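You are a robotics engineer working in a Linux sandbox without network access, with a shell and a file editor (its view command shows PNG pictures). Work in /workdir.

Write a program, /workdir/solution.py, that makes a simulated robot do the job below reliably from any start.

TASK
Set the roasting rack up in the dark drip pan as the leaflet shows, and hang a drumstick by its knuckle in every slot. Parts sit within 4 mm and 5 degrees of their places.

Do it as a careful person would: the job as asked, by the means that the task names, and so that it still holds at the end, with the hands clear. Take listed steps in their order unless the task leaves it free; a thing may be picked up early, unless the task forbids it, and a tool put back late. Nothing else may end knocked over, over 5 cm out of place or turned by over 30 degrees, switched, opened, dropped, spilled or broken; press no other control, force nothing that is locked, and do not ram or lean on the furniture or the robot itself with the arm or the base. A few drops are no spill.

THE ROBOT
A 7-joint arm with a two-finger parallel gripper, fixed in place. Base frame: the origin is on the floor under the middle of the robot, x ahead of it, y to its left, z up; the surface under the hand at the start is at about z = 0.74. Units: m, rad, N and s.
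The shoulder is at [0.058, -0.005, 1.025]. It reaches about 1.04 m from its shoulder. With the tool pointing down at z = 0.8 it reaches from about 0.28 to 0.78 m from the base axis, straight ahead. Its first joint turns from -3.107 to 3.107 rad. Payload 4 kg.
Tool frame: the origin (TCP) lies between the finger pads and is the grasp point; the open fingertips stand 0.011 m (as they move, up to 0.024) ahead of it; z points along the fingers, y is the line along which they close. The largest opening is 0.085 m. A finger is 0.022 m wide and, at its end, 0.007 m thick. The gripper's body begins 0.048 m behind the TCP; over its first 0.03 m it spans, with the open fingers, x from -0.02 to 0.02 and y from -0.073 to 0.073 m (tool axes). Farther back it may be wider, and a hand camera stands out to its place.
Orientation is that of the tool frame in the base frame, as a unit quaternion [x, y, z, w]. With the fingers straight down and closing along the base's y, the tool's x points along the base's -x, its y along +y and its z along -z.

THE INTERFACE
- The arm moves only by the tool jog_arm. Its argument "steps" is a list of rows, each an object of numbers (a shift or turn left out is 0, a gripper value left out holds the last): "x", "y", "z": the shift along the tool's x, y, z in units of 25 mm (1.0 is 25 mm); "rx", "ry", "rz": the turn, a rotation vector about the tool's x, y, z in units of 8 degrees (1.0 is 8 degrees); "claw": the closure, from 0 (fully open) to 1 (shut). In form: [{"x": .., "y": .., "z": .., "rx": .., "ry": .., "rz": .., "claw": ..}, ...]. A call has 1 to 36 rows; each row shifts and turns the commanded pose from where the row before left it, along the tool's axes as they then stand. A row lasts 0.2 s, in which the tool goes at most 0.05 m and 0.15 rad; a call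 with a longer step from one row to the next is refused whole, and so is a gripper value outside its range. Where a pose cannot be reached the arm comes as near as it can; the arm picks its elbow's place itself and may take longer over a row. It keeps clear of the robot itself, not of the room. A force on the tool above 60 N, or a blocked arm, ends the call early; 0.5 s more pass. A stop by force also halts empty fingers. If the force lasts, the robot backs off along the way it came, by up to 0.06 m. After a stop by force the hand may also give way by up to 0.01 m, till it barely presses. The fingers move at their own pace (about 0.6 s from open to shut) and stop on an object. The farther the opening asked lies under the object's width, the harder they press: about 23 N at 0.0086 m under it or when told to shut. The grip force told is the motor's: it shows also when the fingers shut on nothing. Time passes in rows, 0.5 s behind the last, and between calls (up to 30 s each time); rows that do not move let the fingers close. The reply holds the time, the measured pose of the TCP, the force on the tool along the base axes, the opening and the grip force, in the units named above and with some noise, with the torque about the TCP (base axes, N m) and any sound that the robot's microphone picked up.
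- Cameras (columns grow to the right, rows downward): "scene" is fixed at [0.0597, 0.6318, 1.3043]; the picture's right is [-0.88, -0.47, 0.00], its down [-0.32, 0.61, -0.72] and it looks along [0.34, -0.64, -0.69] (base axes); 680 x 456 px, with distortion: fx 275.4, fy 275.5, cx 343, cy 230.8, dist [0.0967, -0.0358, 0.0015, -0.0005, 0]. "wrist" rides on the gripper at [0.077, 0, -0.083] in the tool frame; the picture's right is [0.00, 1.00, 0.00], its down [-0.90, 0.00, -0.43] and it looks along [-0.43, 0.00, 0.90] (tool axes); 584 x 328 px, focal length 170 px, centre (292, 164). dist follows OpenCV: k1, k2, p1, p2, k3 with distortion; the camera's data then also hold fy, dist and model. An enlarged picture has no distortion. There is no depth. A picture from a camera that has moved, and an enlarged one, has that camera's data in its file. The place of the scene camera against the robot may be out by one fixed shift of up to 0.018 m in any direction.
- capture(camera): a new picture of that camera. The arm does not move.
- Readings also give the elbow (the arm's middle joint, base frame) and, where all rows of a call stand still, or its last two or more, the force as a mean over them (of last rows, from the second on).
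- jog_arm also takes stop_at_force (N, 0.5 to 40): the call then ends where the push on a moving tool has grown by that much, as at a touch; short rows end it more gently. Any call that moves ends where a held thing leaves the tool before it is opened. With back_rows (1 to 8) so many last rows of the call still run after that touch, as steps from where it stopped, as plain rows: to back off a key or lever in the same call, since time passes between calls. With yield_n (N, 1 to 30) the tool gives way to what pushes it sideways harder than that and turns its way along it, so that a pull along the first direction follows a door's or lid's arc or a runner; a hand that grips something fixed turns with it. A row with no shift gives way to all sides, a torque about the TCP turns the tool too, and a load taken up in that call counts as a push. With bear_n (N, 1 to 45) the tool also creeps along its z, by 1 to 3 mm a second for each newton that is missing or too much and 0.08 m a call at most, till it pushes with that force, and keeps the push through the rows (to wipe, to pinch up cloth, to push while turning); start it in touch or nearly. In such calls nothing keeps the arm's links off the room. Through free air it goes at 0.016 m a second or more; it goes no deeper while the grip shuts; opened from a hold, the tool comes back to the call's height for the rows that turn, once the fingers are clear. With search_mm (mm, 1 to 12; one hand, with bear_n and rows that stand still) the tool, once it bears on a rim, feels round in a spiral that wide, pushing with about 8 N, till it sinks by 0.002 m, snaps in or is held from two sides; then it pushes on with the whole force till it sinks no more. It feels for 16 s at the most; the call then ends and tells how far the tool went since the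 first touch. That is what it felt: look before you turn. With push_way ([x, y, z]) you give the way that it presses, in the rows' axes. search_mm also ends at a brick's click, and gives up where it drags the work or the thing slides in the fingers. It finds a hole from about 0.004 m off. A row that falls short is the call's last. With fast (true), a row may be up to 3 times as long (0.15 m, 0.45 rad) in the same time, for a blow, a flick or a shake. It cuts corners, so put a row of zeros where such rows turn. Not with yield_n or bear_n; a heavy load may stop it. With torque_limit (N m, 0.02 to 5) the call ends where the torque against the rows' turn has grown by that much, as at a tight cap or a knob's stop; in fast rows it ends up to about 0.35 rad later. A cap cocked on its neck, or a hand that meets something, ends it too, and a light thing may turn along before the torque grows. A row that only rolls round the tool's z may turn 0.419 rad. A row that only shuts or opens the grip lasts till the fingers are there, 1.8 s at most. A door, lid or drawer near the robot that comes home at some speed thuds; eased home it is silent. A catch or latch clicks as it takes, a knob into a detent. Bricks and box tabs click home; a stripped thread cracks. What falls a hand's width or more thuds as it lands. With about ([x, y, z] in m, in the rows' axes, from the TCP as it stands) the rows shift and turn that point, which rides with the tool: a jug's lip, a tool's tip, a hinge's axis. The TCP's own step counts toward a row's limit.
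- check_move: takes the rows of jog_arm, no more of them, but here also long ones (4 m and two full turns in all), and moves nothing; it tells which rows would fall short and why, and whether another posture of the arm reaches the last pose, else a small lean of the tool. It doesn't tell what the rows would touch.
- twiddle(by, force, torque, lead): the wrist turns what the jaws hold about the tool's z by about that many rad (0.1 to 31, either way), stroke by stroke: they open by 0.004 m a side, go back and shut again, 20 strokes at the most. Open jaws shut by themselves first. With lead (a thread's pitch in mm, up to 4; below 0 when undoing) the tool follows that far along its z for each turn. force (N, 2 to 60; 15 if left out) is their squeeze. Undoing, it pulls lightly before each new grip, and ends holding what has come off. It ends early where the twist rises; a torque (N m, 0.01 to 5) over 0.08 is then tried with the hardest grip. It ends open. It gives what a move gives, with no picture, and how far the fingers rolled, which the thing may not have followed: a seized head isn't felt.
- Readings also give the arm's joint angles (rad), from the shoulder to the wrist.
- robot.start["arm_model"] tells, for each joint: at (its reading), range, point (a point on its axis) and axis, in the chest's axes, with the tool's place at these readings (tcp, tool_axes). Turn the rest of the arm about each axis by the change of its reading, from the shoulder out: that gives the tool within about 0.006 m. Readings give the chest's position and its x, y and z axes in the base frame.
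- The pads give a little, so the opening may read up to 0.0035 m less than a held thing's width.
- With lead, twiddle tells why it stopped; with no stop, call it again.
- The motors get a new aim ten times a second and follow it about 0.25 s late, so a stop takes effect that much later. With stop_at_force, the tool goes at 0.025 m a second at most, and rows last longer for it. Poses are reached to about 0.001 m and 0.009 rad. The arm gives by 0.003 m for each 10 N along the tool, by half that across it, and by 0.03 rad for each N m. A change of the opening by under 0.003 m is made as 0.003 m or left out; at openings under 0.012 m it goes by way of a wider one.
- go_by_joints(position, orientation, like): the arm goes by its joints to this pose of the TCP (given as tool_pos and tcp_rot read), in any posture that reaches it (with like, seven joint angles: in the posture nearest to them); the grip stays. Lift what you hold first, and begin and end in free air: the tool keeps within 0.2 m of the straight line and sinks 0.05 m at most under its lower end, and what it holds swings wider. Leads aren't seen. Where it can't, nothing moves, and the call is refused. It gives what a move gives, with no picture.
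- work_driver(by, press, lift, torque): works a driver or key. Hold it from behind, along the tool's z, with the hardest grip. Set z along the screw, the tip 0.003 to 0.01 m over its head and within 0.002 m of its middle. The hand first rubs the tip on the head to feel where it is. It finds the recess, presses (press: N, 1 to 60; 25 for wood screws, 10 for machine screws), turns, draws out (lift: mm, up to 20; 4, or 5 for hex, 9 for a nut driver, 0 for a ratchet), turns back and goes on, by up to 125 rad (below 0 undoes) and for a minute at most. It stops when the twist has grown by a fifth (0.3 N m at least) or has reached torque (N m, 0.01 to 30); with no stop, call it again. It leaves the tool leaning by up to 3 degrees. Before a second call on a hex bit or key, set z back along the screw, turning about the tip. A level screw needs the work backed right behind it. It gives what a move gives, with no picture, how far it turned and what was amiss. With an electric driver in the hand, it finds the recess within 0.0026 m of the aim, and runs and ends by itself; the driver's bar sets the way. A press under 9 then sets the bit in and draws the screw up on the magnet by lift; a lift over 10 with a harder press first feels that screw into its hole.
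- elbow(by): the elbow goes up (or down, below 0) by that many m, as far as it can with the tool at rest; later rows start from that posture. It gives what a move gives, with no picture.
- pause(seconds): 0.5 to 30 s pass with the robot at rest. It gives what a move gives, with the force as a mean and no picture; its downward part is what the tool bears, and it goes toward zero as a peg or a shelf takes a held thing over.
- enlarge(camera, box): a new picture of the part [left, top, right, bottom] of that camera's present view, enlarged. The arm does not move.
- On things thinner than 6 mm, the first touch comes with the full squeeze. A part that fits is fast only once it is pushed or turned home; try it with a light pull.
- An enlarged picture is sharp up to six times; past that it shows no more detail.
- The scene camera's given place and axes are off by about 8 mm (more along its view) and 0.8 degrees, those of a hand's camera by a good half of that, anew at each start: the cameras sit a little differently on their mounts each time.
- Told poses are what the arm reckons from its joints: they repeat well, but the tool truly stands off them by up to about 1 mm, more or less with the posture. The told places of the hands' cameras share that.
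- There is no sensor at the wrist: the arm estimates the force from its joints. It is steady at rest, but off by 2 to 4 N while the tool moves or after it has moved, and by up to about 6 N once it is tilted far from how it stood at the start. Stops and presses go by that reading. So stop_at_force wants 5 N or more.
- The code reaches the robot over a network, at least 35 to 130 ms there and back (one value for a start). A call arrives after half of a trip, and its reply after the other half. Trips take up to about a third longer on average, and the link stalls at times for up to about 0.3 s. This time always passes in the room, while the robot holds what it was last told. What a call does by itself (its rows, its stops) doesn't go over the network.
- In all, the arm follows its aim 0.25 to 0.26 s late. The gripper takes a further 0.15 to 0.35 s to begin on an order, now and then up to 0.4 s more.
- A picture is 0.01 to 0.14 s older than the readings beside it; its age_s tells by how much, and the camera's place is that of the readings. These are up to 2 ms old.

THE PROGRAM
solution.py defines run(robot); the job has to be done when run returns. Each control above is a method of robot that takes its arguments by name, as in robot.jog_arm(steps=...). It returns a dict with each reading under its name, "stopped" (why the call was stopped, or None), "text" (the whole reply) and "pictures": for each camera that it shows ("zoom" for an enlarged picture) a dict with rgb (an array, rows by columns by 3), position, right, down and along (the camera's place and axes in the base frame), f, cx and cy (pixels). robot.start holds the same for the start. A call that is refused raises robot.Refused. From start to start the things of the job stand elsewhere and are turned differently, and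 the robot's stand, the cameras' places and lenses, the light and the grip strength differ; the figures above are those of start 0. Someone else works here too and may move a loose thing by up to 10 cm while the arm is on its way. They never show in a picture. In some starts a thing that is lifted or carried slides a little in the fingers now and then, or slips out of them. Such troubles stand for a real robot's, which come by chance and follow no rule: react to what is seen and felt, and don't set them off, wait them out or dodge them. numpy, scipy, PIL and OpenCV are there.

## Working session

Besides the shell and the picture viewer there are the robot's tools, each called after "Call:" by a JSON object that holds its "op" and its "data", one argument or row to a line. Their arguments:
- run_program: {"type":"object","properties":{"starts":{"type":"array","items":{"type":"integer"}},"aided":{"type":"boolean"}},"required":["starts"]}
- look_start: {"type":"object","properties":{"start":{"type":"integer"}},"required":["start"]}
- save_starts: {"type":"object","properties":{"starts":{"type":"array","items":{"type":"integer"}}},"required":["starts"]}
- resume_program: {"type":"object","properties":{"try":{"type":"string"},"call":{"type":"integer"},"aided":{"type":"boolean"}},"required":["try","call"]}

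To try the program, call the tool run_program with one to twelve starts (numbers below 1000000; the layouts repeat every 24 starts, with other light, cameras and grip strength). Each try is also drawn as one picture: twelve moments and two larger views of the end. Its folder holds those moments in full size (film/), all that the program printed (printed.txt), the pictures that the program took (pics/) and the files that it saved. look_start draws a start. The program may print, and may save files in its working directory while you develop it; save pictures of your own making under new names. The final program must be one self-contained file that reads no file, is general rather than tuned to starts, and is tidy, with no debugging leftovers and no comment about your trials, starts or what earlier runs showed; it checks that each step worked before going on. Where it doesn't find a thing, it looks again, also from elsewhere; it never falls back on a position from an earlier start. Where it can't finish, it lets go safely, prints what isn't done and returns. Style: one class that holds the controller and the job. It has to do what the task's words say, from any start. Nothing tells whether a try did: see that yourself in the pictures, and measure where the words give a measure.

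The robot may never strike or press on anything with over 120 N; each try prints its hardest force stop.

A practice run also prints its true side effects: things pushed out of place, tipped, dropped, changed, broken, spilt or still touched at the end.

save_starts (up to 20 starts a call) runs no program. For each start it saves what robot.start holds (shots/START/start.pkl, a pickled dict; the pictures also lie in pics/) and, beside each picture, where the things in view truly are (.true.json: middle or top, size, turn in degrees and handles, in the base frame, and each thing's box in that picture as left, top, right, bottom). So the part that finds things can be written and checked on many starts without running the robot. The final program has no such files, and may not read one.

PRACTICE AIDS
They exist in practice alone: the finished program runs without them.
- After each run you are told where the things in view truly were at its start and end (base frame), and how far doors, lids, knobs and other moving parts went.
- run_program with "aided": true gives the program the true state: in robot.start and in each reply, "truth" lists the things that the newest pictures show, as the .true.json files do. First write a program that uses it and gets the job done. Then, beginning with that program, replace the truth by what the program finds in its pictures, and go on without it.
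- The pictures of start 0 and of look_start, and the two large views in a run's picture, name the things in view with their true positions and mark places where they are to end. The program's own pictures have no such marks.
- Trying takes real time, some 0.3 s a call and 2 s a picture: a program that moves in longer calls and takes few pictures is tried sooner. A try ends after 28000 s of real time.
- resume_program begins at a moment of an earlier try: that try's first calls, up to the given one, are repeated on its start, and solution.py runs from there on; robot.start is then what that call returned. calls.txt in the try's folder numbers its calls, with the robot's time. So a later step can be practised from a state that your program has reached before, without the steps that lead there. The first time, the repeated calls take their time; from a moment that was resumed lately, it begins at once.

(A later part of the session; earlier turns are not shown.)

```bash
cd /workdir && cat dev/geo.py dev/shapes.py
```

```text
"""Builds the roasting rack in its drip pan and hangs the eight drumsticks in it.

Rack axes: x across the pan (the slots run along it), y along the pan and away from the robot, z up from the board.
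"""
import itertools
from contextlib import suppress
from types import SimpleNamespace

import cv2
import numpy as np
from scipy.optimize import least_squares
from scipy.spatial.transform import Rotation

X, Y, UP = np.eye(3)
inv = np.linalg.inv


# ---------------------------------------------------------------- poses

def unit(v):
    v = np.asarray(v, float)
    return v / np.maximum(np.linalg.norm(v, axis=-1, keepdims=True), 1e-12)


def shift(x=0.0, y=0.0, z=0.0):
    T = np.eye(4)
    T[:3, 3] = x, y, z
    return T


def twist(by):
    """The pose given by three shifts and a rotation vector."""
    T = shift(*by[:3])
    T[:3, :3] = Rotation.from_rotvec(by[3:]).as_matrix()
    return T


def untwist(T):
    return np.r_[T[:3, 3], Rotation.from_matrix(T[:3, :3]).as_rotvec()]


def turn(axis, degrees):
    return twist(np.r_[0, 0, 0, axis * np.radians(degrees)])


def pose(origin, z, x):
    """The pose at origin with this z axis, and its x axis as near to x as may be."""
    z = unit(z)
    x = unit(x - z * (x @ z))
    T = shift(*origin)
    T[:3, :3] = np.column_stack([x, np.cross(z, x), z])
    return T


def moved(T, by):
    return shift(*by) @ T


def carry(T, points):
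    return np.asarray(points, float) @ T[:3, :3].T + T[:3, 3]


def gap(A, B):
    """Distance and angle (degrees) between two poses."""
    by = untwist(inv(A) @ B)
    return np.linalg.norm(by[:3]), np.degrees(np.linalg.norm(by[3:]))


def between(A, B, part):
    return A @ twist(part * untwist(inv(A) @ B))


def corners(low, high):
    return np.array(list(itertools.product(*zip(low, high))), float)


# ---------------------------------------------------------------- the things
# A shape gives its outline, as points and tangents, for an eye's place in its own axes. Its tint, if it has one, is the
# colour by which it stands out from what lies round it.

def trace(line, step=0.004):
    """Evenly spaced points and tangents of a line through given points."""
    line = np.array(line, float)
    line = np.c_[line, np.zeros((len(line), 3 - line.shape[1]))]
    run = np.r_[0, np.cumsum(np.linalg.norm(np.diff(line, axis=0), axis=1))]
    marks = np.linspace(0, run[-1], 2 * max(int(run[-1] / step), 1) + 1)[1::2]
    behind, points, ahead = (np.column_stack([np.interp(marks + d, run, c) for c in line.T]) for d in (-3e-4, 0, 3e-4))
    return points, unit(ahead - behind)


def arc(x, y, start, end, count=9):
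    angles = np.radians(np.linspace(start, end, count))
    return np.c_[x * np.cos(angles), y * np.sin(angles)]


def oval(x, y, radius, centre, step):
    """A level rectangle with these half sizes and round corners, anticlockwise."""
    ring = np.vstack([arc(radius, radius, 90 * k, 90 * k + 90) + (a * (x - radius), b * (y - radius))
                      for k, (a, b) in enumerate(((1, 1), (-1, 1), (-1, -1), (1, -1)))])
    points, along = trace([*ring, ring[0]], step)
    return points + centre, along


def joined(*lines):
    return tuple(np.vstack(part) for part in zip(*lines))


def box_edges(low, high, eye, step):
    """The edges of a box that the eye sees."""
    ends, lines = np.array([low, high]), []
    facing = np.array([eye < ends[0], eye > ends[1]])
    for k, m, n in itertools.product(range(3), (0, 1), (0, 1)):
        i, j = (k + 1) % 3, (k + 2) % 3
        if facing[m, i] or facing[n, j]:
            line = ends.copy()
            line[:, i], line[:, j] = ends[m, i], ends[n, j]
            lines.append(trace(line, step))
    return lines


def shape(outline, tint=None):
    return SimpleNamespace(outline=outline if callable(outline) else lambda eye: outline, tint=tint)


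# The pan's origin is under its middle, on the board.
BOARD = 0.752
SOCKETS = np.array([(x, y, 0.0295) for x in (-0.042, 0.042) for y in (-0.122, 0.122)])
PAN_BOX = ((-0.085, -0.1425, 0), (0.085, 0.1425, 0.02))
PAN_BOXES = [((-0.085, -0.1425, 0), (0.085, 0.1425, 0.002)),
             *(((x, -0.1425, 0), (x + 0.01, 0.1425, 0.02)) for x in (-0.085, 0.075)),
             *(((-0.085, y, 0), (0.085, y + 0.01, 0.02)) for y in (-0.1425, 0.1325))]
RIM = shape(oval(0.0827, 0.1394, 0.0174, (0, 0, 0.0186), 0.006), tint=(-0.58, -0.58, -0.58))

# The pan starts in the middle of the board, which gives the axes for these.
TOP_BOXES = [((-0.44, -0.16, -0.1), (0.44, 0.16, 0)), ((-1, -0.3, -0.1), (1, 1, -0.012))]
LEAFLET = shift(0, 0.176) @ turn(X, -17), (-0.25, 0, 0), (0.25, 0.2, 0.27)

# The stand's origin is in the middle of its top, a frame's between its feet.
STAND_BOX = ((-0.0575, -0.0575, -0.03), (0.0575, 0.0575, 0))
STAND_HOLES = joined(*(oval(0.004, 0.004, 0.004, (x, y, 0), 0.003) for x in (-0.042, 0.042) for y in (-0.04, 0.04)))
STAND = shape(lambda eye: joined(*box_edges(*STAND_BOX, eye, 0.005), STAND_HOLES))
FRAME_BOXES = [((-0.049, -0.0035, 0.097), (0.049, 0.0035, 0.133)),
               ((-0.045, -0.003, 0), (-0.039, 0.003, 0.097)), ((0.039, -0.003, 0), (0.045, 0.003, 0.097))]


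def rod_sides(eye, x, radius, low, high):
    """The sides of a pair of upright rods at x and -x."""
    feet = [(a * x, 0, 0) + b * radius * unit(np.cross(UP, eye - (a * x, 0, 0))) for a in (-1, 1) for b in (-1, 1)]
    return [trace([foot + low * UP, foot + high * UP], 0.003) for foot in feet]


def frame_outline(eye, sunk):
    """The bar, the pins, and the legs but for the length that is sunk in holes."""
    bar = box_edges((-0.049, -0.0035, 0.097), (0.049, 0.0035, 0.122), eye, 0.003)
    return joined(*bar, *rod_sides(eye, 0.042, 0.003, sunk, 0.092), *rod_sides(eye, 0.03, 0.002, 0.124, 0.129))


def feet_outline(eye):
    tip = np.c_[arc(0.003, 0.003, -70, 70), np.zeros(9)]
    tips = [trace(carry(pose(foot, eye - foot, -UP), tip), 0.0006) for foot in ((-0.042, 0, 0.003), (0.042, 0, 0.003))]
    return joined(*tips, *rod_sides(eye, 0.042, 0.003, 0.003, 0.022))


FRAME, BARE_FRAME = shape(lambda eye: frame_outline(eye, 0.03)), shape(lambda eye: frame_outline(eye, 0.003))
FRAME_FEET = shape(feet_outline)
FRAME_MIDDLE = (0, 0, 0.08)
FRAME_BODY = np.vstack([np.linspace(*corners(*box).reshape(4, 2, 3).swapaxes(0, 1), 4).reshape(-1, 3) for box in FRAME_BOXES])
FRAME_END = shape(joined(trace(arc(0.003, 0.003, 105, 255) - (0.042, 0), 0.0006),
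                         *(trace([(-0.042, y, 0.002), (-0.042, y, 0.022)], 0.005) for y in (-0.003, 0.003)),
                         *(trace([(-0.049, -0.002, z), (-0.049, 0.002, z)], 0.0006) for z in (0.0975, 0.1215))))

# The plate's origin is in the middle of its upper face.
SLOTS = (0.084, 0.028, -0.028, -0.084)
PLATE_BOXES = [((-0.055, -0.135, -0.003), (0.055, 0.135, 0)), ((-0.006, -0.035, 0), (0.006, 0.035, 0.022))]


def plate_edge(side):
    line = [(0, -0.135), *(arc(0.008, 0.008, -90, 0) + (0.047, -0.127))]
    for y in sorted(SLOTS):
        line += [(0.055, y - 0.012), (0.049, y - 0.008), *(arc(0.008, 0.008, 270, 90) + (0.028, y)),
                 (0.049, y + 0.008), (0.055, y + 0.012)]
    return trace(side * np.array([*line, *(arc(0.008, 0.008, 0, 90) + (0.047, 0.127)), (0, 0.135)]))


PLATE = shape(joined(plate_edge(1), plate_edge(-1),
                     *(oval(0.0036, 0.0052, 0.003, (x, y, 0), 0.003) for x in (-0.03, 0.03) for y in (-0.122, 0.122))))

# A drumstick's origin is in its belly, with z toward the knuckle, whose top lies BONE away.
# Its profile: distance from that top, half width (x), half thickness (y), bend of the middle line (x).
BONE = 0.081
DRUM = np.array([(0, 1, 4, 8.5, 13, 17, 23, 34, 42, 51, 59, 68, 77, 85, 93, 101, 108, 114, 120, 123),
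                 (4, 9.6, 12.7, 13.5, 11.3, 6.9, 5.9, 7.5, 10, 13.2, 15.9, 18.5, 20.9, 22.3, 22.6, 22.1, 20.9, 18.8, 14.5, 5),
                 (3, 7.3, 9.4, 10, 9.2, 6.4, 5.8, 7, 9.2, 12.1, 15.2, 17.9, 19.5, 20.1, 20.1, 19.8, 19, 17.2, 12.5, 4.5),
                 (0, 0, 0, 0, 0, 0, 0, 0, -0.3, -0.9, -1.7, -2.4, -2.4, -1.9, -1.2, -0.4, 0.6, 1.1, 1.1, 1.1)]).T / 1000
DRUM_RINGS, DRUM_SLOPES = trace(DRUM[:, :2], 0.0003)
SKIN = np.vstack([np.c_[arc(a, b, 0, 330, 12) + (c, 0), np.full(12, BONE - d)] for d, a, b, c in DRUM])
KNUCKLE_AT = shift(0, 0, BONE - 0.0085)
LYING = shift(0, 0, 0.02) @ turn(X, 96)


def stick_outline(eye):
    d, a = DRUM_RINGS[:, :2].T
    b, c = (np.interp(d, DRUM[:, 0], DRUM[:, k]) for k in (2, 3))
    flare = DRUM_SLOPES[:, 1] / DRUM_SLOPES[:, 0] / a
    facing = (c - eye[0]) / a - 1j * eye[1] / b
    cosine = (flare * (d + eye[2] - BONE) - 1) / np.abs(facing)
    angle = np.angle(facing) + np.outer((1, -1), np.arccos(np.clip(cosine, -1, 1)))
    points = np.stack(np.broadcast_arrays(c + a * np.cos(angle), b * np.sin(angle), BONE - d), -1)
    normals = np.stack(np.broadcast_arrays(np.cos(angle) / a, np.sin(angle) / b, flare), -1)
    points, normals = (v[:, np.abs(cosine) < 1].reshape(-1, 3) for v in (points, normals))
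    spacing = np.interp(points[1:, 2], (-0.035, -0.025, 0.055, 0.065), (0.0012, 0.003, 0.003, 0.001))
    run = np.cumsum(np.linalg.norm(np.diff(points, axis=0), axis=1) / spacing)
    kept = np.unique(run.astype(int), return_index=True)[1] + 1
    return points[kept], unit(np.cross(eye - points, normals))[kept]


def knuckle_outline(eye):
    radii = np.array([0.0143, 0.00965, 0.0085])
    ring = carry(pose((0, 0, 0), eye / radii, X), np.c_[arc(1, 1, 0, 360, 37), np.zeros(37)])
    return trace(ring * radii, 0.002)


def rolled_stick(degrees, tint=None):
    T = turn(UP, degrees)
    return shape(lambda eye: [carry(T, part) for part in stick_outline(carry(inv(T), eye))], tint)


def settled(stick, boxes):
    """The pose in which a drumstick at about this place comes to rest on level boxes."""
    poses = []
    for pitch in range(66, 115, 2):
        T = pose(stick[:3, 3], stick[:3, 2] * (1, 1, 0), np.cross(UP, stick[:3, 2])) @ turn(X, pitch - 90)
        rises = []
        for frame, low, high in boxes:
            q = carry(inv(frame) @ T, SKIN)
            rises.append((high[2] - q[((q[:, :2] > low[:2]) & (q[:, :2] < high[:2])).all(1), 2]).max(initial=-0.02))
        poses.append(moved(T, max(rises) * UP))
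    return min(poses, key=lambda T: carry(T, 0.002 * UP)[2])


STICKS = [rolled_stick(degrees) for degrees in (0, 180, 90)]
BRIGHT_STICK = rolled_stick(0, tint=(1.2, 0, 0.2))
KNUCKLE = shape(knuckle_outline, tint=(-0.3, 1.4, 0.5))
```

```bash
cd /workdir && cat dev/vis.py dev/arm.py
```

```text
# ---------------------------------------------------------------- seeing
MM_DEGREES = np.repeat([0.001, np.pi / 180], 3)
REACHES = (0.008, 0.005, 0.003, 0.002, 0.0015)
WIDE_REACHES = (0.014, 0.01, 0.006, 0.003, 0.002)


def project(view, points):
    """Pixels and depths of points."""
    q = carry(inv(view.pose), points)
    depth = np.maximum(q[..., 2], 0.005)
    x, y = q[..., 0] / depth, q[..., 1] / depth
    if view.dist is not None:
        k1, k2, p1, p2 = view.dist[:4]
        r = np.minimum(x * x + y * y, 2.5)
        gain = 1 + k1 * r + k2 * r * r
        x, y = x * gain + 2 * p1 * x * y + p2 * (r + 2 * x * x), y * gain + 2 * p2 * x * y + p1 * (r + 2 * y * y)
    return np.stack([x, y], -1) * view.f + view.centre, depth


def sample(image, pixels):
    return cv2.remap(image, pixels.astype(np.float32), None, cv2.INTER_LINEAR)


def make_view(picture, mount=np.eye(4), cover=()):
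    """A picture with its camera's pose and the mask of what the convex point sets of cover leave free."""
    told = shift(*picture["position"])
    told[:3, :3] = Rotation.from_matrix(np.column_stack([picture[k] for k in ("right", "down", "along")])).as_matrix()
    image = cv2.GaussianBlur(np.float32(picture["rgb"]), (0, 0), 0.8)
    view = SimpleNamespace(told=told, pose=told @ mount, image=image, f=picture["f"], dist=picture.get("dist"),
                           centre=np.array([picture["cx"], picture["cy"]]) - 0.5, free=np.zeros(image.shape[:2], np.float32))
    view.free[2:-2, 2:-2] = 1
    hide(view, cover)
    return view


def hide(view, cover):
    for points in cover:
        hull = cv2.convexHull(np.int32(project(view, points)[0]))
        cv2.fillConvexPoly(view.free, hull, 0)
        cv2.polylines(view.free, [hull], True, 0, 3 + int(view.f / 60))


def edges(view, thing, T, reach):
    """For each visible point of a shape's outline at T: the best edge within reach (m) across the outline."""
    points, along = thing.outline(carry(inv(T), view.pose[:3, 3]))
    if not len(points):
        return None
    pixels, depth = project(view, carry(T, points))
    seen = (sample(view.free, pixels[None])[0] > 0.99) & (depth > 0.02)
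    points, pixels, depth = points[seen], pixels[seen], depth[seen]
    if not len(points):
        return None
    along = unit(project(view, carry(T, points + 1e-4 * along[seen]))[0] - pixels)
    out = along[:, ::-1] * (-1, 1)
    reach = np.maximum(reach * view.f / depth, 1.5)[:, None]
    steps = np.arange(-int(reach.max()) - 3, int(reach.max()) + 4)
    lines = pixels[:, None] + steps[:, None] * out[:, None]
    colours = sum(sample(view.image, lines + k * along[:, None]) for k in (-2, -1, 0, 1, 2)) / 5
    change = colours[:, :-2] - colours[:, 2:]
    strength = np.linalg.norm(change, axis=2) if thing.tint is None else np.maximum(change @ thing.tint, 0)
    before, middle, after = strength[:, :-2], strength[:, 1:-1], strength[:, 2:]
    steps = steps[2:-2]
    peaks = (middle >= before) & (middle > after) & (np.abs(steps) <= reach) & (sample(view.free, lines[:, 2:-2]) > 0.99)
    worth = peaks * middle * np.exp(-(steps / reach) ** 2)
    best = np.arange(len(points)), worth.argmax(1)
    offset = steps[best[1]] + (after - before)[best] / np.maximum(2 * (2 * middle - before - after)[best], 1e-6) * peaks[best]
    weight = np.clip(peaks[best] * middle[best] / (0.06 * (colours[:, 2:-2][best].mean(1) + 40)) - 0.4, 0, 1)
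    return SimpleNamespace(view=view, points=points, out=out, goal=(pixels * out).sum(1) + offset, offset=offset,
                           weight=weight, per_metre=view.f / depth)


def fit(views, thing, T, spread, reaches=REACHES):
    """Moves T till the shape's outline lies on the pictures' edges. Gives the pose and the share of the outline that does.

    spread tells how far T may be out: three shifts (mm) and three turns (degrees) in its own axes.
    """
    spread = spread * MM_DEGREES
    by = np.zeros(6)
    for reach in reaches:
        found = [e for e in (edges(view, thing, T @ twist(by * spread), reach) for view in views) if e]
        if sum(len(e.points) for e in found) < 8:
            return T, 0.0
        weight = np.concatenate([e.weight for e in found])
        scale = np.concatenate([np.maximum(reach * e.per_metre / 4, 0.6) for e in found])

        def misses(by):
            at = T @ twist(by * spread)
            return np.concatenate([(project(e.view, carry(at, e.points))[0] * e.out).sum(1) - e.goal for e in found]) / scale

        miss = misses(by)
        slope = np.column_stack([(misses(by + 0.01 * d) - miss) / 0.01 for d in np.eye(6)])
        step = np.zeros(6)
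        for _ in range(4):
            weighed = slope.T * weight / (1 + (miss + slope @ step) ** 2) * min(1, 25 / len(miss))
            step = -np.linalg.solve(weighed @ slope + np.eye(6), weighed @ miss + by)
        by += step
    return T @ twist(by * spread), (weight * (np.abs(misses(by)) < 1.6)).mean()


def search(view, thing, T, region, half, yaws, count=4, cell=0.003):
    """Likely poses of a shape that lies like T, only elsewhere within half (x, y) of region and turned by one of yaws."""
    points, along = thing.outline(carry(inv(T), T[:3, 3] + UP))
    points, along = carry(T, points) - T[:3, 3], along @ T[:3, :3].T
    radius = int(np.abs(points[:, :2]).max() * 1.15 / cell) + 3
    x, y = (cell * np.arange(-int(h / cell) - radius, int(h / cell) + radius + 1) for h in half)
    grid = carry(region, np.dstack([*np.meshgrid(x, y), np.zeros((len(y), len(x)))]))
    grid[..., 2] = T[2, 3] + points[:, 2].mean()
    pixels, depth = project(view, grid)
    blur = max(0.4 * cell * view.f / np.median(depth), 0.3)
    top = np.log(sample(cv2.GaussianBlur(view.image, (0, 0), blur), pixels) + 40)
    change = (cv2.Sobel(top, -1, 1, 0) + 1j * cv2.Sobel(top, -1, 0, 1)) / 4
    field = (change ** 2).sum(2)
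    field = field / (np.abs(field) + 0.015) * (cv2.erode(sample(view.free, pixels), np.ones((3, 3))) > 0.99)
    field = cv2.GaussianBlur(np.float32(np.dstack([field.real, field.imag])), (0, 0), 0.7)
    scores = []
    for yaw in yaws:
        R = (inv(region) @ turn(UP, yaw))[:2, :3]
        spots, way = np.rint(points @ R.T / cell).astype(int) + radius, unit(along @ R.T) @ (1, 1j)
        stencil = np.zeros((2 * radius + 1,) * 2 + (2,), np.float32)
        np.add.at(stencil, (spots[:, 1], spots[:, 0]), -np.c_[(way ** 2).real, (way ** 2).imag] / len(spots))
        scores.append(cv2.matchTemplate(field, stencil, cv2.TM_CCORR))
    best, which = np.max(scores, 0), np.argmax(scores, 0)
    poses = []
    for _ in range(count):
        row, column = np.unravel_index(best.argmax(), best.shape)
        place = np.r_[grid[row + radius, column + radius, :2], T[2, 3]]
        poses.append(shift(*place) @ turn(UP, yaws[which[row, column]]) @ moved(T, -T[:3, 3]))
        cv2.circle(best, (int(column), int(row)), int(0.025 / cell), -1, -1)
    return poses


def best_fit(views, thing, guesses, spread, reaches=REACHES):
    """The fit, of those from several guesses, that puts the most of the outline on edges."""
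    def worth(found):
        visible = [edges(view, thing, found[0], reaches[-1]) for view in views]
        return found[1] * sum(len(e.points) for e in visible if e) ** 0.5

    return max((fit(views, thing, T, spread, reaches) for T in guesses), key=worth)


def around(*poses):
    """These poses and their neighbours: guesses that keep a fit from settling on some stronger edge beside the right one."""
    return [T @ shift(x, y) for T in poses for x in (0, -0.004, 0.004) for y in (0, -0.004, 0.004, -0.008, 0.008)]


def tilted(T, centre, about_x, about_y):
    """Poses like T, tilted about a point in its own axes by these degrees, round two level axes."""
    level = pose(carry(T, centre), UP, T[:3, 0])
    return [level @ turn(X, a) @ turn(Y, b) @ inv(level) @ T for a, b in itertools.product(about_x, about_y)]


def fit_stick(view, guesses, spread, reaches):
    """The best fit of a drumstick, whichever of its sides is up."""
    stick = best_fit([view], STICKS[0], guesses, spread, reaches)[0]
    return max((fit([view], thing, stick, spread, reaches) for thing in STICKS), key=lambda found: found[1])


def colour_at(view, points):
    """The middling colour at the points that the view shows, or black."""
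    pixels = project(view, points)[0][None]
    seen = sample(view.free, pixels) > 0.99
    return np.median(sample(view.image, pixels)[seen], axis=0) if seen.any() else np.zeros(3)


def is_flesh(view, points):
    red, green, blue = colour_at(view, points)
    return red > 90 and red >= green and red > 1.04 * blue


def shows(view, points):
    pixels, depth = project(view, points)
    return ((sample(view.free, pixels[None])[0] > 0.99) & (depth > 0.02)).mean()


def find_socket(view, T, reach):
    """The pixel of the middle of a socket's bright ring within reach (mm) of T, or None."""
    border = int(2 * reach)
    x, y = np.meshgrid(*2 * [np.arange(-20 - border, 21 + border) * 0.0005])
    pixels = project(view, carry(T, np.dstack([x, y, 0 * x])))[0]
    radius = np.hypot(x, y)[border:-border, border:-border]
    ring = np.float32((radius > 0.0045) & (radius < 0.008))
    match = cv2.matchTemplate(np.log(sample(view.image, pixels).mean(2) + 40), ring, cv2.TM_CCOEFF_NORMED)
    _, score, _, (column, row) = cv2.minMaxLoc(match)
    free = sample(view.free, pixels)[row:row + 41, column:column + 41].min() > 0.99
    return pixels[row + 20, column + 20] if free and score > 0.4 else None


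def fit_pan(views, guess, loose=0.0):
    """The pan's pose by its sockets, the change of the camera's mount (if that is loose), and how many sockets agree."""
    marks = []
    for view in views:
        rim, score = fit([view], RIM, guess, (8, 8, 8 * loose, 0, 0, 2), WIDE_REACHES)
        pixels = [find_socket(view, rim @ shift(*socket), 6 + 5 * loose) if score > 0.4 else None for socket in SOCKETS]
        marks += [(view, socket, pixel) for socket, pixel in zip(SOCKETS, pixels) if pixel is not None]
    if len(marks) < 2:
        return guess, np.eye(4), 0
    spread = np.r_[np.array((5, 5, 5, 0.6, 0.6, 0.6)) * loose, 50, 50, loose, 0, 0, 10] * np.tile(MM_DEGREES, 2)

    def poses(by):
        return guess @ twist((by * spread)[6:]), twist((by * spread)[:6])

    def misses(by):
        """In units of half a millimetre."""
        pan, mount = poses(by)
        out = []
        for view, socket, pixel in marks:
            at, depth = project(view, carry(view.pose @ inv(view.pose @ mount) @ pan, socket))
            out += list((at - pixel) * depth / view.f / 0.0005)
        return np.r_[out, by]

    found = least_squares(misses, np.zeros(12), loss="soft_l1")
    return *poses(found.x), (np.linalg.norm(found.fun[:-12].reshape(-1, 2), axis=1) < 5).sum()


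# ---------------------------------------------------------------- the arm and the room it has
SWIVELS, BENDS = np.array(list(itertools.product(np.radians(np.arange(-90, 91, 7.5)), (1, -1)))).T
MAST = np.array([-0.06, 0.18])


def make_arm(start):
    model = start["arm_model"]
    points = np.array(model["point"]) + start["chest position"]
    lengths = np.linalg.norm([points[3] - points[1], points[5] - points[3], np.subtract(model["tcp"], model["point"][5])], axis=1)
    return SimpleNamespace(shoulder=np.r_[points[0, :2], points[1, 2]], lengths=lengths, limits=np.array(model["range"]))


def tool_at(arm, q):
    T = shift(*arm.shoulder)
    for spin, bend, length in zip(np.degrees([q[0], -q[2], -q[4]]), np.degrees(q[1::2]), arm.lengths):
        T = T @ turn(UP, spin) @ turn(Y, bend) @ shift(0, 0, length)
    return T @ turn(UP, 180 - np.degrees(q[6]))


def postures(arm, T):
    """Joint angles that reach T, for each swivel of the elbow and bend of the wrist, and their margins (rad) to the limits."""
    upper, fore, hand = arm.lengths
    wrist = T[:3, 3] - hand * T[:3, 2] - arm.shoulder
    spare = upper + fore - np.linalg.norm(wrist)
    n, d = unit(wrist), upper + fore - max(spare, 1e-4)
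    a = (upper ** 2 - fore ** 2 + d * d) / (2 * d)
    top = unit(UP - n * n[2])
    aside = np.outer(np.cos(SWIVELS), top) + np.outer(np.sin(SWIVELS), np.cross(n, top))
    elbow = a * n + np.sqrt(max(upper ** 2 - a * a, 0)) * aside
    first = unit(elbow)
    ahead = np.sign(first[:, :2] @ n[:2] + 1e-9)
    q1, q2 = np.arctan2(ahead * first[:, 1], ahead * first[:, 0]), ahead * np.arccos(first[:, 2])
    R = Rotation.from_euler("ZY", np.c_[q1, q2])
    second = R.inv().apply(unit(n * d - elbow))
    q3, q4 = -np.arctan2(second[:, 1], second[:, 0]), np.arccos(np.clip(second[:, 2], -1, 1))
    M = (R * Rotation.from_euler("ZY", np.c_[-q3, q4])).inv().as_matrix() @ T[:3, :3] * (-1, -1, 1)
    q5, q7 = -np.arctan2(BENDS * M[:, 1, 2], BENDS * M[:, 0, 2]), -np.arctan2(BENDS * M[:, 2, 1], -BENDS * M[:, 2, 0])
    q6 = BENDS * np.arccos(np.clip(M[:, 2, 2], -1, 1))
    q = np.c_[q1, q2, q3, q4, q5, q6, q7]
    margin = np.minimum(q - arm.limits[:, 0], arm.limits[:, 1] - q).min(1)
    mast = np.linalg.norm(arm.shoulder[:2] + np.linspace(0, elbow[:, :2], 12) - MAST, axis=2).min(0)
    margin = np.min([margin, np.abs(q6), 2.7 + 0.6 * BENDS - np.abs(q5), 4 * (mast - 0.085)], axis=0)
    return q, np.minimum(margin, 12 * (spare - 0.004))


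def posture(arm, poses, like=None):
    """The joint angles at the first pose whose swivel suits all the poses best, and its least margin."""
    sets, margins = zip(*(postures(arm, T) for T in poses))
    margin = np.min(margins, 0)
    for a, b in zip(sets, sets[1:]):
        margin = np.where(np.abs(a - b).max(1) > np.pi, -1, margin)
    far = 0 if like is None else ((sets[0] - like) ** 2).sum(1)
    best = np.argmax(np.minimum(margin, 0.35) + 5 * np.minimum(margin, 0.1) - 0.12 * SWIVELS ** 2 - 0.008 * far)
    return sets[0][best], margin[best]


def nearest_posture(arm, T, like):
    """The joint angles at T that are most like some others, or None."""
    options, margins = postures(arm, T)
    best = np.argmin(((options - like) ** 2).sum(1) - 10 * np.minimum(margins, 0.15))
    return options[best] if margins[best] > 0.06 and np.abs(options[best] - like).max() < 1.2 else None


def raised(arm, joints, level):
    """The posture that lifts the tool toward a level, and draws it in as far as the arm needs to reach it there."""
    T = tool_at(arm, joints)
    inward = unit((arm.shoulder - T[:3, 3]) * (1, 1, 0))
    for rise, draw in itertools.product(np.arange(level - T[2, 3], 0.005, -0.03), np.arange(0, 0.15, 0.03)):
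        found = nearest_posture(arm, moved(T, rise * UP + draw * inward), joints)
        if found is not None:
            return found
    return joints


def plan_route(arm, first, last, level, straight):
    """Postures from first to last that cross over above a level: evenly by the joints, or with the tool near a straight line."""
    start, end = raised(arm, first, level), raised(arm, last, level)
    legs = int(np.abs(end - start).max() / 0.8) + 1 if straight else 1
    line = np.linspace(tool_at(arm, start)[:3, 3], tool_at(arm, end)[:3, 3], legs + 1)
    route = [first] + [start] * (start is not first)
    for joints, (x, y, z) in zip(np.linspace(start, end, legs + 1)[1:-1], line[1:-1]):
        T = tool_at(arm, joints)
        places = np.linspace((x, y, max(z, level)), np.maximum(T[:3, 3], (-1, -1, level)), 5)
        options = (nearest_posture(arm, moved(T, place - T[:3, 3]), joints) for place in places)
        route.append(next((q for q in options if q is not None), joints))
    return route + [end] * (end is not last) + [last]


def hand_parts(width):
    """Convex pieces of the hand in tool axes, fingers first: each an outline in y and z, and its span in x."""
    h, tip = width / 2, finger_tip(width)
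    knee = (0.067 + 0.16 * h, -0.078 - 0.55 * max(h - 0.017, 0))
    finger = [([(h, tip), (h + 0.007, tip), (h + 0.007, tip - 0.04), (h, tip - 0.04)], 0.011),
              ([(h, tip - 0.006), (h + 0.0135, tip - 0.006), (h + 0.0135, tip - 0.04), (h, tip - 0.04)], 0.009),
              ([(h, tip - 0.04), (h + 0.0135, tip - 0.04), (h + 0.031, tip - 0.048), (h + 0.002, tip - 0.052)], 0.015),
              ([(h + 0.02, tip - 0.048), (h + 0.031, tip - 0.048), knee, (0.04, -0.09)], 0.015),
              ([(h + 0.002, tip - 0.044), (h + 0.014, tip - 0.044), (0.019, -0.085), (0.007, -0.085)], 0.0195)]
    body = [(-20, 20, 43, -100, -70), (-20, 20, 20, -70, -50), (-39, 39, 18, -250, -100), (-18, 18, 39, -250, -100),
            (-30, 30, 30, -250, -100), (-47, 47, 47, -360, -250), (-57, -30, 15, -125, -87), (65, 102, 15, -121, -87),
            (39, 85, 47, -178, -140)]
    return ([(np.array(outline) * (side, 1), (-x, x)) for outline, x in finger for side in (1, -1)]
            + [(np.array([(y, z1), (-y, z1), (-y, z0), (y, z0)]), (x0, x1)) for x0, x1, y, z0, z1 in np.array(body) / 1000])


def finger_tip(width):
    """How far the fingertips stand ahead of the TCP at an opening."""
    return np.sqrt(0.05715 ** 2 - (width / 2 - 0.0049) ** 2) - 0.033


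def hand_points(width):
    points = []
    for outline, (x0, x1) in hand_parts(width):
        step = 0.005 if outline[:, 1].max() > -0.06 else 0.014
        ring = np.vstack([np.linspace(a, b, int(np.linalg.norm(b - a) / step) + 2)[:-1]
                          for a, b in zip(outline, np.roll(outline, -1, 0))])
        points += [np.c_[np.full(len(ring), x), ring] for x in np.linspace(x0, x1, int((x1 - x0) / step) + 2)]
    return np.vstack(points)


def clearance(room, points):
    """The least distance, up to 0.04 m, from points to a room of boxes (pose, low, high) and drumsticks (pose)."""
    least = 0.04
    for T, low, high in room.boxes:
        q = np.abs(carry(inv(T), points) - np.add(low, high) / 2) - np.subtract(high, low) / 2
        q = q[(q[:, 0] < least) & (q[:, 1] < least) & (q[:, 2] < least)]
        least = (np.linalg.norm(np.maximum(q, 0), axis=1) + np.minimum(q.max(1), 0)).min(initial=least)
    for T in room.sticks:
        x, y, z = carry(inv(T), points).T
        out = np.hypot(x, y) - np.interp(BONE - z, DRUM[:, 0], DRUM[:, 1])
        end = np.maximum(z - BONE, BONE - z - DRUM[-1, 0])
        least = np.where(end > 0, np.hypot(np.maximum(out, 0), end), out).min(initial=least)
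    return least


def freedom(arm, room, points, route):
    """The least share of a good clearance that the tool's points keep along a route of postures. Near its ends less will do."""
    way = [tool_at(arm, q) for a, b in zip(route, route[1:]) for q in np.linspace(a, b, int(np.abs(b - a).max() / 0.07) + 3)]
    free = np.array([clearance(room, carry(T, points)) for T in way])
    free += np.clip(0.004 - free[-1], 0, 0.003)
    run = np.r_[0, np.cumsum([gap(A, B)[0] for A, B in zip(way, way[1:])])]
    return (free / np.clip(np.minimum(free[0] + 0.1 * run, free[-1] + 0.1 * (run[-1] - run)), 0.001, 0.025)).min()


def swept(points, poses):
    return np.vstack([carry(T, points) for T in poses])
```

```bash
cd /workdir && cat dev/log.py dev/see.py dev/off.py dev/ev.sh dev/t_drop.py dev/t_drop2.py dev/mk.py; ls runs | tail -30; df -h /workdir | tail -1
```

```text
# ======================= DEV ONLY
import pickle,sys,time,traceback,builtins
LOG=open('log.txt','w'); np.set_printoptions(precision=1,suppress=True,linewidth=200)
def log(*a): builtins.print(*a,file=LOG,flush=True)
PRINTS=[]
def print(*a):
    PRINTS.append(' '.join(map(str,a))); log('PRINT',*a)
    if len(PRINTS)>globals().get("MAXP",14): raise KeyboardInterrupt
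def truepose(t):
    c=np.array(t['centre'],float); T=shift(*c)@turn(UP,t['yaw']); n=t['name']
    if 'drumstick' in n and 'leaf' not in n: return T@turn(X,t['tilt'])@shift(0,0,0.0615-BONE)
    return T@shift(0,0,-.015 if 'pan' in n else -.0665 if 'leg' in n else -.0095 if 'plate' in n else .015 if 'stand' in n else 0)
def er(A,B):
    return min((untwist(inv(A)@B@turn(UP,a))/MM_DEGREES for a in(0,180)),key=lambda e:np.abs(e[3:]).sum())
_fit,_best,_fitpan=fit,best_fit,fit_pan; DEPTH=[0]; J=[None]
NAMES={id(v):k for k,v in list(globals().items()) if isinstance(v,SimpleNamespace)}; NAMES.update({id(v):'STICK' for v in STICKS+[BRIGHT_STICK]})
TRUE={'RIM':'dark drip pan','STAND':'frame stand','FRAME':'steel leg frame','FRAME_END':'steel leg frame','BARE_FRAME':'steel leg frame','FRAME_FEET':'steel leg frame','PLATE':'slotted steel plate','STICK':'chicken drumstick','KNUCKLE':'chicken drumstick'}
def report(views,thing,T,s,extra='',a=()):
    n=NAMES[id(thing)]; v=views[-1]; ts=[truepose(t)@(KNUCKLE_AT if n=='KNUCKLE' else np.eye(4)) for t in getattr(v,'truth',None) or [] if t['name']==TRUE[n]]
    if hasattr(v,'k'): J[0].fits.append((v.k,n,T,s))
    who=sys._getframe(2).f_code.co_name
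    if who in('spot_sticks','fit_pan','fit_stick','<genexpr>') and n in('STICK','RIM') or (who=='see_knuckle' and (s<.35 or len(a)>1 and a[-1][0]<.002)): return
    log('    fit',getattr(v,'k','-'),n,who,'%.2f'%s,er(min(ts,key=lambda A:gap(A,T)[0]),T) if ts else T[:3,3]*1000,extra)
def fit(views,thing,T,*a):
    r=_fit(views,thing,T,*a)
    if not DEPTH[0]: report(views,thing,*r)
    return r
def best_fit(views,thing,*a):
    DEPTH[0]+=1; r=_best(views,thing,*a); DEPTH[0]-=1; report(views,thing,*r,a=a); return r
_fs=fit_stick
def fit_stick(view,*a):
    DEPTH[0]+=1; r=_fs(view,*a); DEPTH[0]-=1; report([view],STICKS[0],*r); return r
def fit_pan(views,guess,loose=0.):
    r=_fitpan(views,guess,loose); report(views,RIM,r[0],r[2],untwist(r[1])/MM_DEGREES if loose else ''); return r
class Dev(RackBuilder):
    def read(s,reply):
        s.truth=reply.get('truth') or getattr(s,'truth',None); s.clock=reply['clock']; s.force=reply.get('gripper_force')
        s.calls=getattr(s,'calls',0)+1
        if reply.get('stopped') or reply.get('sound'): log('    STOP',s.clock,reply.get('stopped'),reply.get('sound',''))
        return super().read(reply)
    def look(s,*a,**k):
        v=super().look(*a,**k); v.truth=s.robot.last.get('truth'); v.k=len(s.pics); p=dict(s.robot.last['pictures'].get('zoom') or s.robot.last['pictures']['wrist'])
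        p['jpg']=cv2.imencode('.png',p.pop('rgb'))[1]; p.update(T=s.tool,w=s.width,truth=v.truth,mount=s.mount,who=sys._getframe(1).f_code.co_name,call=s.robot.n); s.pics.append(p)
        if v.truth:
            for t in v.truth:
                same=[o for o in s.seen if o['name']==t['name']]
                if same and t['centre'][2]<.8 and not s.held and min(np.linalg.norm(np.subtract(o['centre'],t['centre'])) for o in same)>.012 and ('drumstick' not in t['name'] or len(same)>=8): log('    MOVED',t['name'],t['centre'],t['yaw'],t['tilt'])
            s.seen+=[t for t in v.truth if t not in s.seen]
        return v
    def spot_sticks(s,v):
        super().spot_sticks(v); ts=[truepose(t) for t in v.truth or [] if t['name']=='chicken drumstick' and t['centre'][2]<.81]
        log('    sticks',v.k,len(s.lying),'true',len(ts),[int(1000*min(gap(T,A)[0] for A in s.lying)) for T in ts] if s.lying else '')
    def inspect(s):
        super().inspect(); log('    knuckles',*['%d,%d:'%(a,b*1000)+'%.1f/%.0f'%(1000*abs(K[0,3]),(np.degrees(np.arctan2(K[1,0],K[0,0]))+45)%180-45) for (a,b),K in s.hung.items()])
    def take(s,*a):
        super().take(*a); log('    took w %.1f F %s'%(s.width*1000,s.force))
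    def measure_stick(s,v):
        super().measure_stick(v); log('    inhand',untwist(BELLY.grasp@inv(s.held.grasp))/MM_DEGREES)
    def plan_hang(s,side,y):
        p=super().plan_hang(side,y); d=p.down; S=inv(s.plate)@d@inv(s.held.grasp); log('    plan tilt %.0f roll %.0f m %.2f'%(np.degrees(np.arccos(S[2,2])),np.degrees(np.arcsin(S[1,1])),posture(s.arm,p.way)[1])); return p
    def grip(s,w):
        super().grip(w)
        if sys._getframe(1).f_code.co_name=='nudge' and s.force>3: log('    pinch w %.1f F %s'%(s.width*1000,s.force))
    def plan_pick(s,*a):
        p=super().plan_pick(*a); log('    pick',np.rint(1000*carry(inv(s.pan),p.stick[:3,3])),'handy' if p.handy else 'belly' if p.hold is BELLY else 'shank','lean %.0f'%np.degrees(np.arccos(-p.down[2,2]))); return p
    def plan_frame(s,*a):
        f,h=super().plan_frame(*a); log('    hold',[x is h for x in FRAME_HOLDS].index(True),np.rint(1000*carry(inv(s.pan),f[:3,3]))); return f,h
    def get_clear(s,room,points,*a):
        c=clearance(room,carry(s.tool,points))
        if c<.005 or a: log('    CLEAR %.1f'%(c*1000),a)
        super().get_clear(room,points,*a)
    def check_plate(s):
        o=super().check_plate(); log('    plate off',o/MM_DEGREES); return o
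def wrap(n):
    f=getattr(Dev,n)
    def g(s,*a,**k):
        log(n,[round(float(x),3) for x in a if isinstance(x,(int,float))],'t=%.0f call=%d'%(s.clock,s.robot.n)); 
        if n in('set_frame','set_plate','hang','set_knuckle','centre_plate'): s.states[s.robot.n]=pickle.dumps({k:getattr(s,k) for k in STATE})
        return f(s,*a,**k)
    setattr(Dev,n,g)
STATE='arm lens camera mount board pan stand plate spare_frames frames lying hung built'.split()
for n in 'survey set_frame pick_frame seat_frame set_plate pick_plate seat_plate hang set_knuckle nudge centre_plate put_down recover'.split(): wrap(n)
class Proxy:
    def __init__(s,r): s.r=r; s.n=0; s.start=r.start; s.Refused=r.Refused
    def __getattr__(s,n):
        def f(**k):
            s.n+=1
            try: s.last=getattr(s.r,n)(**k)
            except s.Refused as e: log('    REFUSED',n,str(e)[:40],np.round(J[0].joints,2).tolist(),np.round(k.get('like',0),2).tolist(),bool(J[0].held)); raise
            return s.last
        return f
def run(robot):
    t=time.time(); s=Dev.__new__(Dev); J[0]=s; s.pics=[]; s.fits=[]; s.seen=[]; s.states={}
    try:
        if 'RESUME' in globals():
            s.robot=Proxy(robot); s.robot.n=RESUME[1]; s.held=s.way_out=None; s.parted_at=np.eye(4); s.built=True; s.upset=False; s.patience=30; s.__dict__.update(pickle.loads(RESUME[0])); s.read(robot.start); exec(RESUME[2],dict(globals(),s=s))
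        elif 'CODE' in globals(): s.__init__(Proxy(robot)); exec(CODE,dict(globals(),s=s))
        else: s.__init__(Proxy(robot)); s.build()
    except KeyboardInterrupt: pass
    except Exception: builtins.print(traceback.format_exc())
    finally:
        builtins.print(' | '.join(p.replace('Trouble with ','') for p in PRINTS)[:400])
        log('END t=%.0f calls=%d pics=%d real=%.0f cpu=%.0f'%(s.clock,s.robot.n,len(s.pics),time.time()-t,time.process_time()))
        pickle.dump(dict(pics=s.pics,fits=s.fits,states=s.states),open('ex.pkl','wb'))
# see.py RUN cols scale k1 k2 ... : pictures of a dev run with their fits drawn
import pickle,sys,glob
for f in ('geo','shapes','vis','arm'): exec(open('/workdir/dev/%s.py'%f).read())
sys.path.insert(0,'/workdir/dev')
from mont import mont
np.set_printoptions(precision=2,suppress=True,linewidth=170)
def load(r): return pickle.load(open(sorted(glob.glob('/workdir/runs/%s*/ex.pkl'%r))[-1],'rb'))
def V(p,mount=None,hand=True):
    p=dict(p,rgb=cv2.imdecode(p['jpg'],1))
    v=make_view(p,p['mount'] if mount is None else mount,[carry(p['T'],[(x,*q) for x in sp for q in o]) for o,sp in hand_parts(p['w'])[:12]] if hand else []); v.rgb=p['rgb']; v.truth=p['truth']; return v
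STICK=STICKS[0]
def draw(v,items,scale=1):
    im=cv2.resize(v.rgb,None,fx=scale,fy=scale,interpolation=cv2.INTER_CUBIC)
    for k,(sh,T) in enumerate(items):
        p,_=sh.outline(carry(inv(T),v.pose[:3,3]))
        if len(p):
          for q in (project(v,carry(T,p))[0]+.5)*scale-.5:
            if np.abs(q).max()<5000: cv2.circle(im,tuple(np.int32(q*8).tolist()),7,((255,0,0),(0,0,255),(255,0,255))[k%3],-1,cv2.LINE_AA,3)
    return im
def truepose(t):
    c=np.array(t['centre'],float); T=shift(*c)@turn(UP,t['yaw']); n=t['name']
    if 'drumstick' in n and 'leaf' not in n: return T@turn(X,t['tilt'])@shift(0,0,0.0615-BONE)
    return T@shift(0,0,-.015 if 'pan' in n else -.0665 if 'leg' in n else -.0095 if 'plate' in n else .015 if 'stand' in n else 0)
def truth(v,name): return [truepose(t) for t in v.truth if t['name']==name]
def er(A,B): return min((untwist(inv(A)@B@turn(UP,a))/MM_DEGREES for a in(0,180)),key=lambda e:np.abs(e[3:]).sum())
if __name__=='__main__':
    ims=[]; D=None
    for k in sys.argv[4:]:
        if D is None or ':' in k: D=load(k.split(':')[0] if ':' in k else sys.argv[1])
        k=int(k.split(':')[-1]); im=draw(V(D['pics'][k]),[(globals()[n],T) for j,n,T,s in D['fits'] if j==k and s>.3],float(sys.argv[3]))
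        cv2.putText(im,str(k),(4,16),0,.55,(255,255,0),2); ims.append(im)
    mont(ims,'/workdir/m1.png',int(sys.argv[2]),1)
# offline: exec this; S(run, call) gives a RackBuilder with that saved state
__name__='x'; exec(open('/workdir/dev/see.py').read()); exec(open('/workdir/dev/job.py').read())
def S(D,call):
    s=RackBuilder.__new__(RackBuilder); s.__dict__.update(pickle.loads(D['states'][call])); s.held=None; s.tool=np.eye(4); s.width=.05; return s
#!/bin/bash
# ev.sh RUNGLOB [maxlines]: events of dev runs
for d in /workdir/runs/$1*; do echo "== $(basename $d) $(tail -1 $d/log.txt | cut -c1-80)"; awk '/^[a-z_]+ \[/{ if($1!="recover"&&$1!="nudge"&&$1!="put_down")cur=$0} /PRINT|STOP|MOVED|CLEAR/{ if($0~/STOP/ && $0~/a touch|has grown|push on/) next; if(cur!=last){printf "\n%s: ",cur; last=cur}; s=$0; sub(/^ +/,"",s); sub(/; the commanded.*/,"",s); sub(/PRINT Trouble with [^:]*: /,"",s); sub(/stopped in row/,"row",s); sub(/chicken /,"",s); printf "%s | ",s}' $d/log.txt | cut -c1-230 | tail -n +2 | head -${2:-12}; echo; done
rng=np.random.default_rng(int(s.robot.start['pictures']['wrist']['rgb'].sum()))
done=set()
def drop(b,name,part):
    route=plan_route(s.arm,s.joints,posture(s.arm,[b],s.joints)[0],0,True)
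    s.travel(between(s.tool,b,part)); log('DROP',name,part,1000*carry(inv(s.pan),s.tool[:3,3]))
    s.release(s.width+0.008); s.robot.pause(seconds=1); s.grip(0.01); s.jog(moved(s.tool,0.06*UP))
    ts=[t for t in s.robot.capture(camera='scene')['truth'] if t['name']==name]
    if ts: t=max(ts,key=lambda t:t['tilt']); print('drop',np.rint(1000*carry(inv(s.pan),t['centre'])),t['tilt'])
    raise RuntimeError('')
h0,p0=s.hold_over_pan,s.seat_plate
def hold(end):
    if end not in done and end==END: done.add(end); drop(s.pan@shift(-0.043,0.02,0.06)@s.held.grasp,'steel leg frame',rng.uniform(0.05,1))
    h0(end)
def seat():
    if 0 not in done:
        done.add(0); s.go(moved(s.tool,(s.pan[2,3]+0.2-s.tool[2,3])*UP)); drop(s.pan@shift(0,0,.18)@(np.eye(4) if (s.tool@inv(s.held.grasp))[:3,1]@s.pan[:3,1]>0 else turn(UP,180))@s.held.grasp,'slotted steel plate',rng.uniform(0.25,0.9))
    p0()
END=(1,-1)[rng.integers(2)]
s.hold_over_pan,s.seat_plate=hold,seat
ok=all(s.attempt(*a) for a in [("pan", s.survey), ("far", s.set_frame, 1), ("near", s.set_frame, -1), ("plate", s.set_plate)]); s.let_go(); print('OK' if ok else 'FAILED')
import __main__
run.__globals__['MAXP']=26
rng=np.random.default_rng(int(s.robot.start['pictures']['wrist']['rgb'].sum()))
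n=[0]
def slip():
    n[0]+=1; log('    DROP at',np.rint(1000*carry(inv(s.pan),s.tool[:3,3])),'lean %.0f'%np.degrees(np.arccos(-s.tool[2,2])))
    h=s.held; s.held=None; s.grip(s.width+0.012); s.robot.pause(seconds=1); s.grip(0.0365); s.held=h
    if s.width>0.0385: log('    still held'); return
    s.held=None; s.parted_at=s.tool; raise RuntimeError('(drop)')
sw,go=s.swing,s.go
def swing(q,*a):
    if s.held and s.held.body is SKIN and not a and n[0]<5 and rng.random()<0.13:
        sw(s.joints+(q-s.joints)*rng.uniform(0.05,1)); slip()
    sw(q,*a)
def go2(*w,**k):
    if s.held and s.held.body is SKIN and n[0]<5 and sys._getframe(1).f_code.co_name=='hang' and rng.random()<0.05:
        go(between(s.tool,w[-1],rng.uniform(.1,.9)),**k); slip()
    go(*w,**k)
s.swing,s.go=swing,go2
s.build()
# mk.py [log [RUN CALL CODE]]
import sys,pickle,glob
a=sys.argv[1:]; parts=['geo','shapes','vis','arm','job']+a[:1]
s=''.join(open('/workdir/dev/%s.py'%f).read().rstrip('\n').lstrip('\n')+'\n\n\n' for f in parts).rstrip('\n')+'\n'
if len(a)==2: s+='CODE=%r\n'%open(a[1]).read()
elif len(a)>1:
    st=pickle.load(open(sorted(glob.glob('/workdir/runs/%s*/ex.pkl'%a[1]))[-1],'rb'))['states']
    if int(a[2]) not in st: print('states',list(st))
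    s+='RESUME=%r\n'%((st[int(a[2])],int(a[2]),a[3]),)
open('/workdir/solution.py','w').write(s); compile(s,'solution.py','exec'); print(len(s.splitlines()),'lines')
029_start52
029_start53
029_start58
030_start48
031_start48
031_start50
032_start50
033_start50
034_start50
035_start50
036_start50
037_start51
037_start54
037_start55
037_start56
037_start57
037_start59
037_start72
037_start73
037_start74
037_start76
038_start76
039_start75
039_start77
039_start78
039_start79
039_start80
039_start81
039_start82
039_start83
/dev/vda        252G   14G   68G  18% /
```

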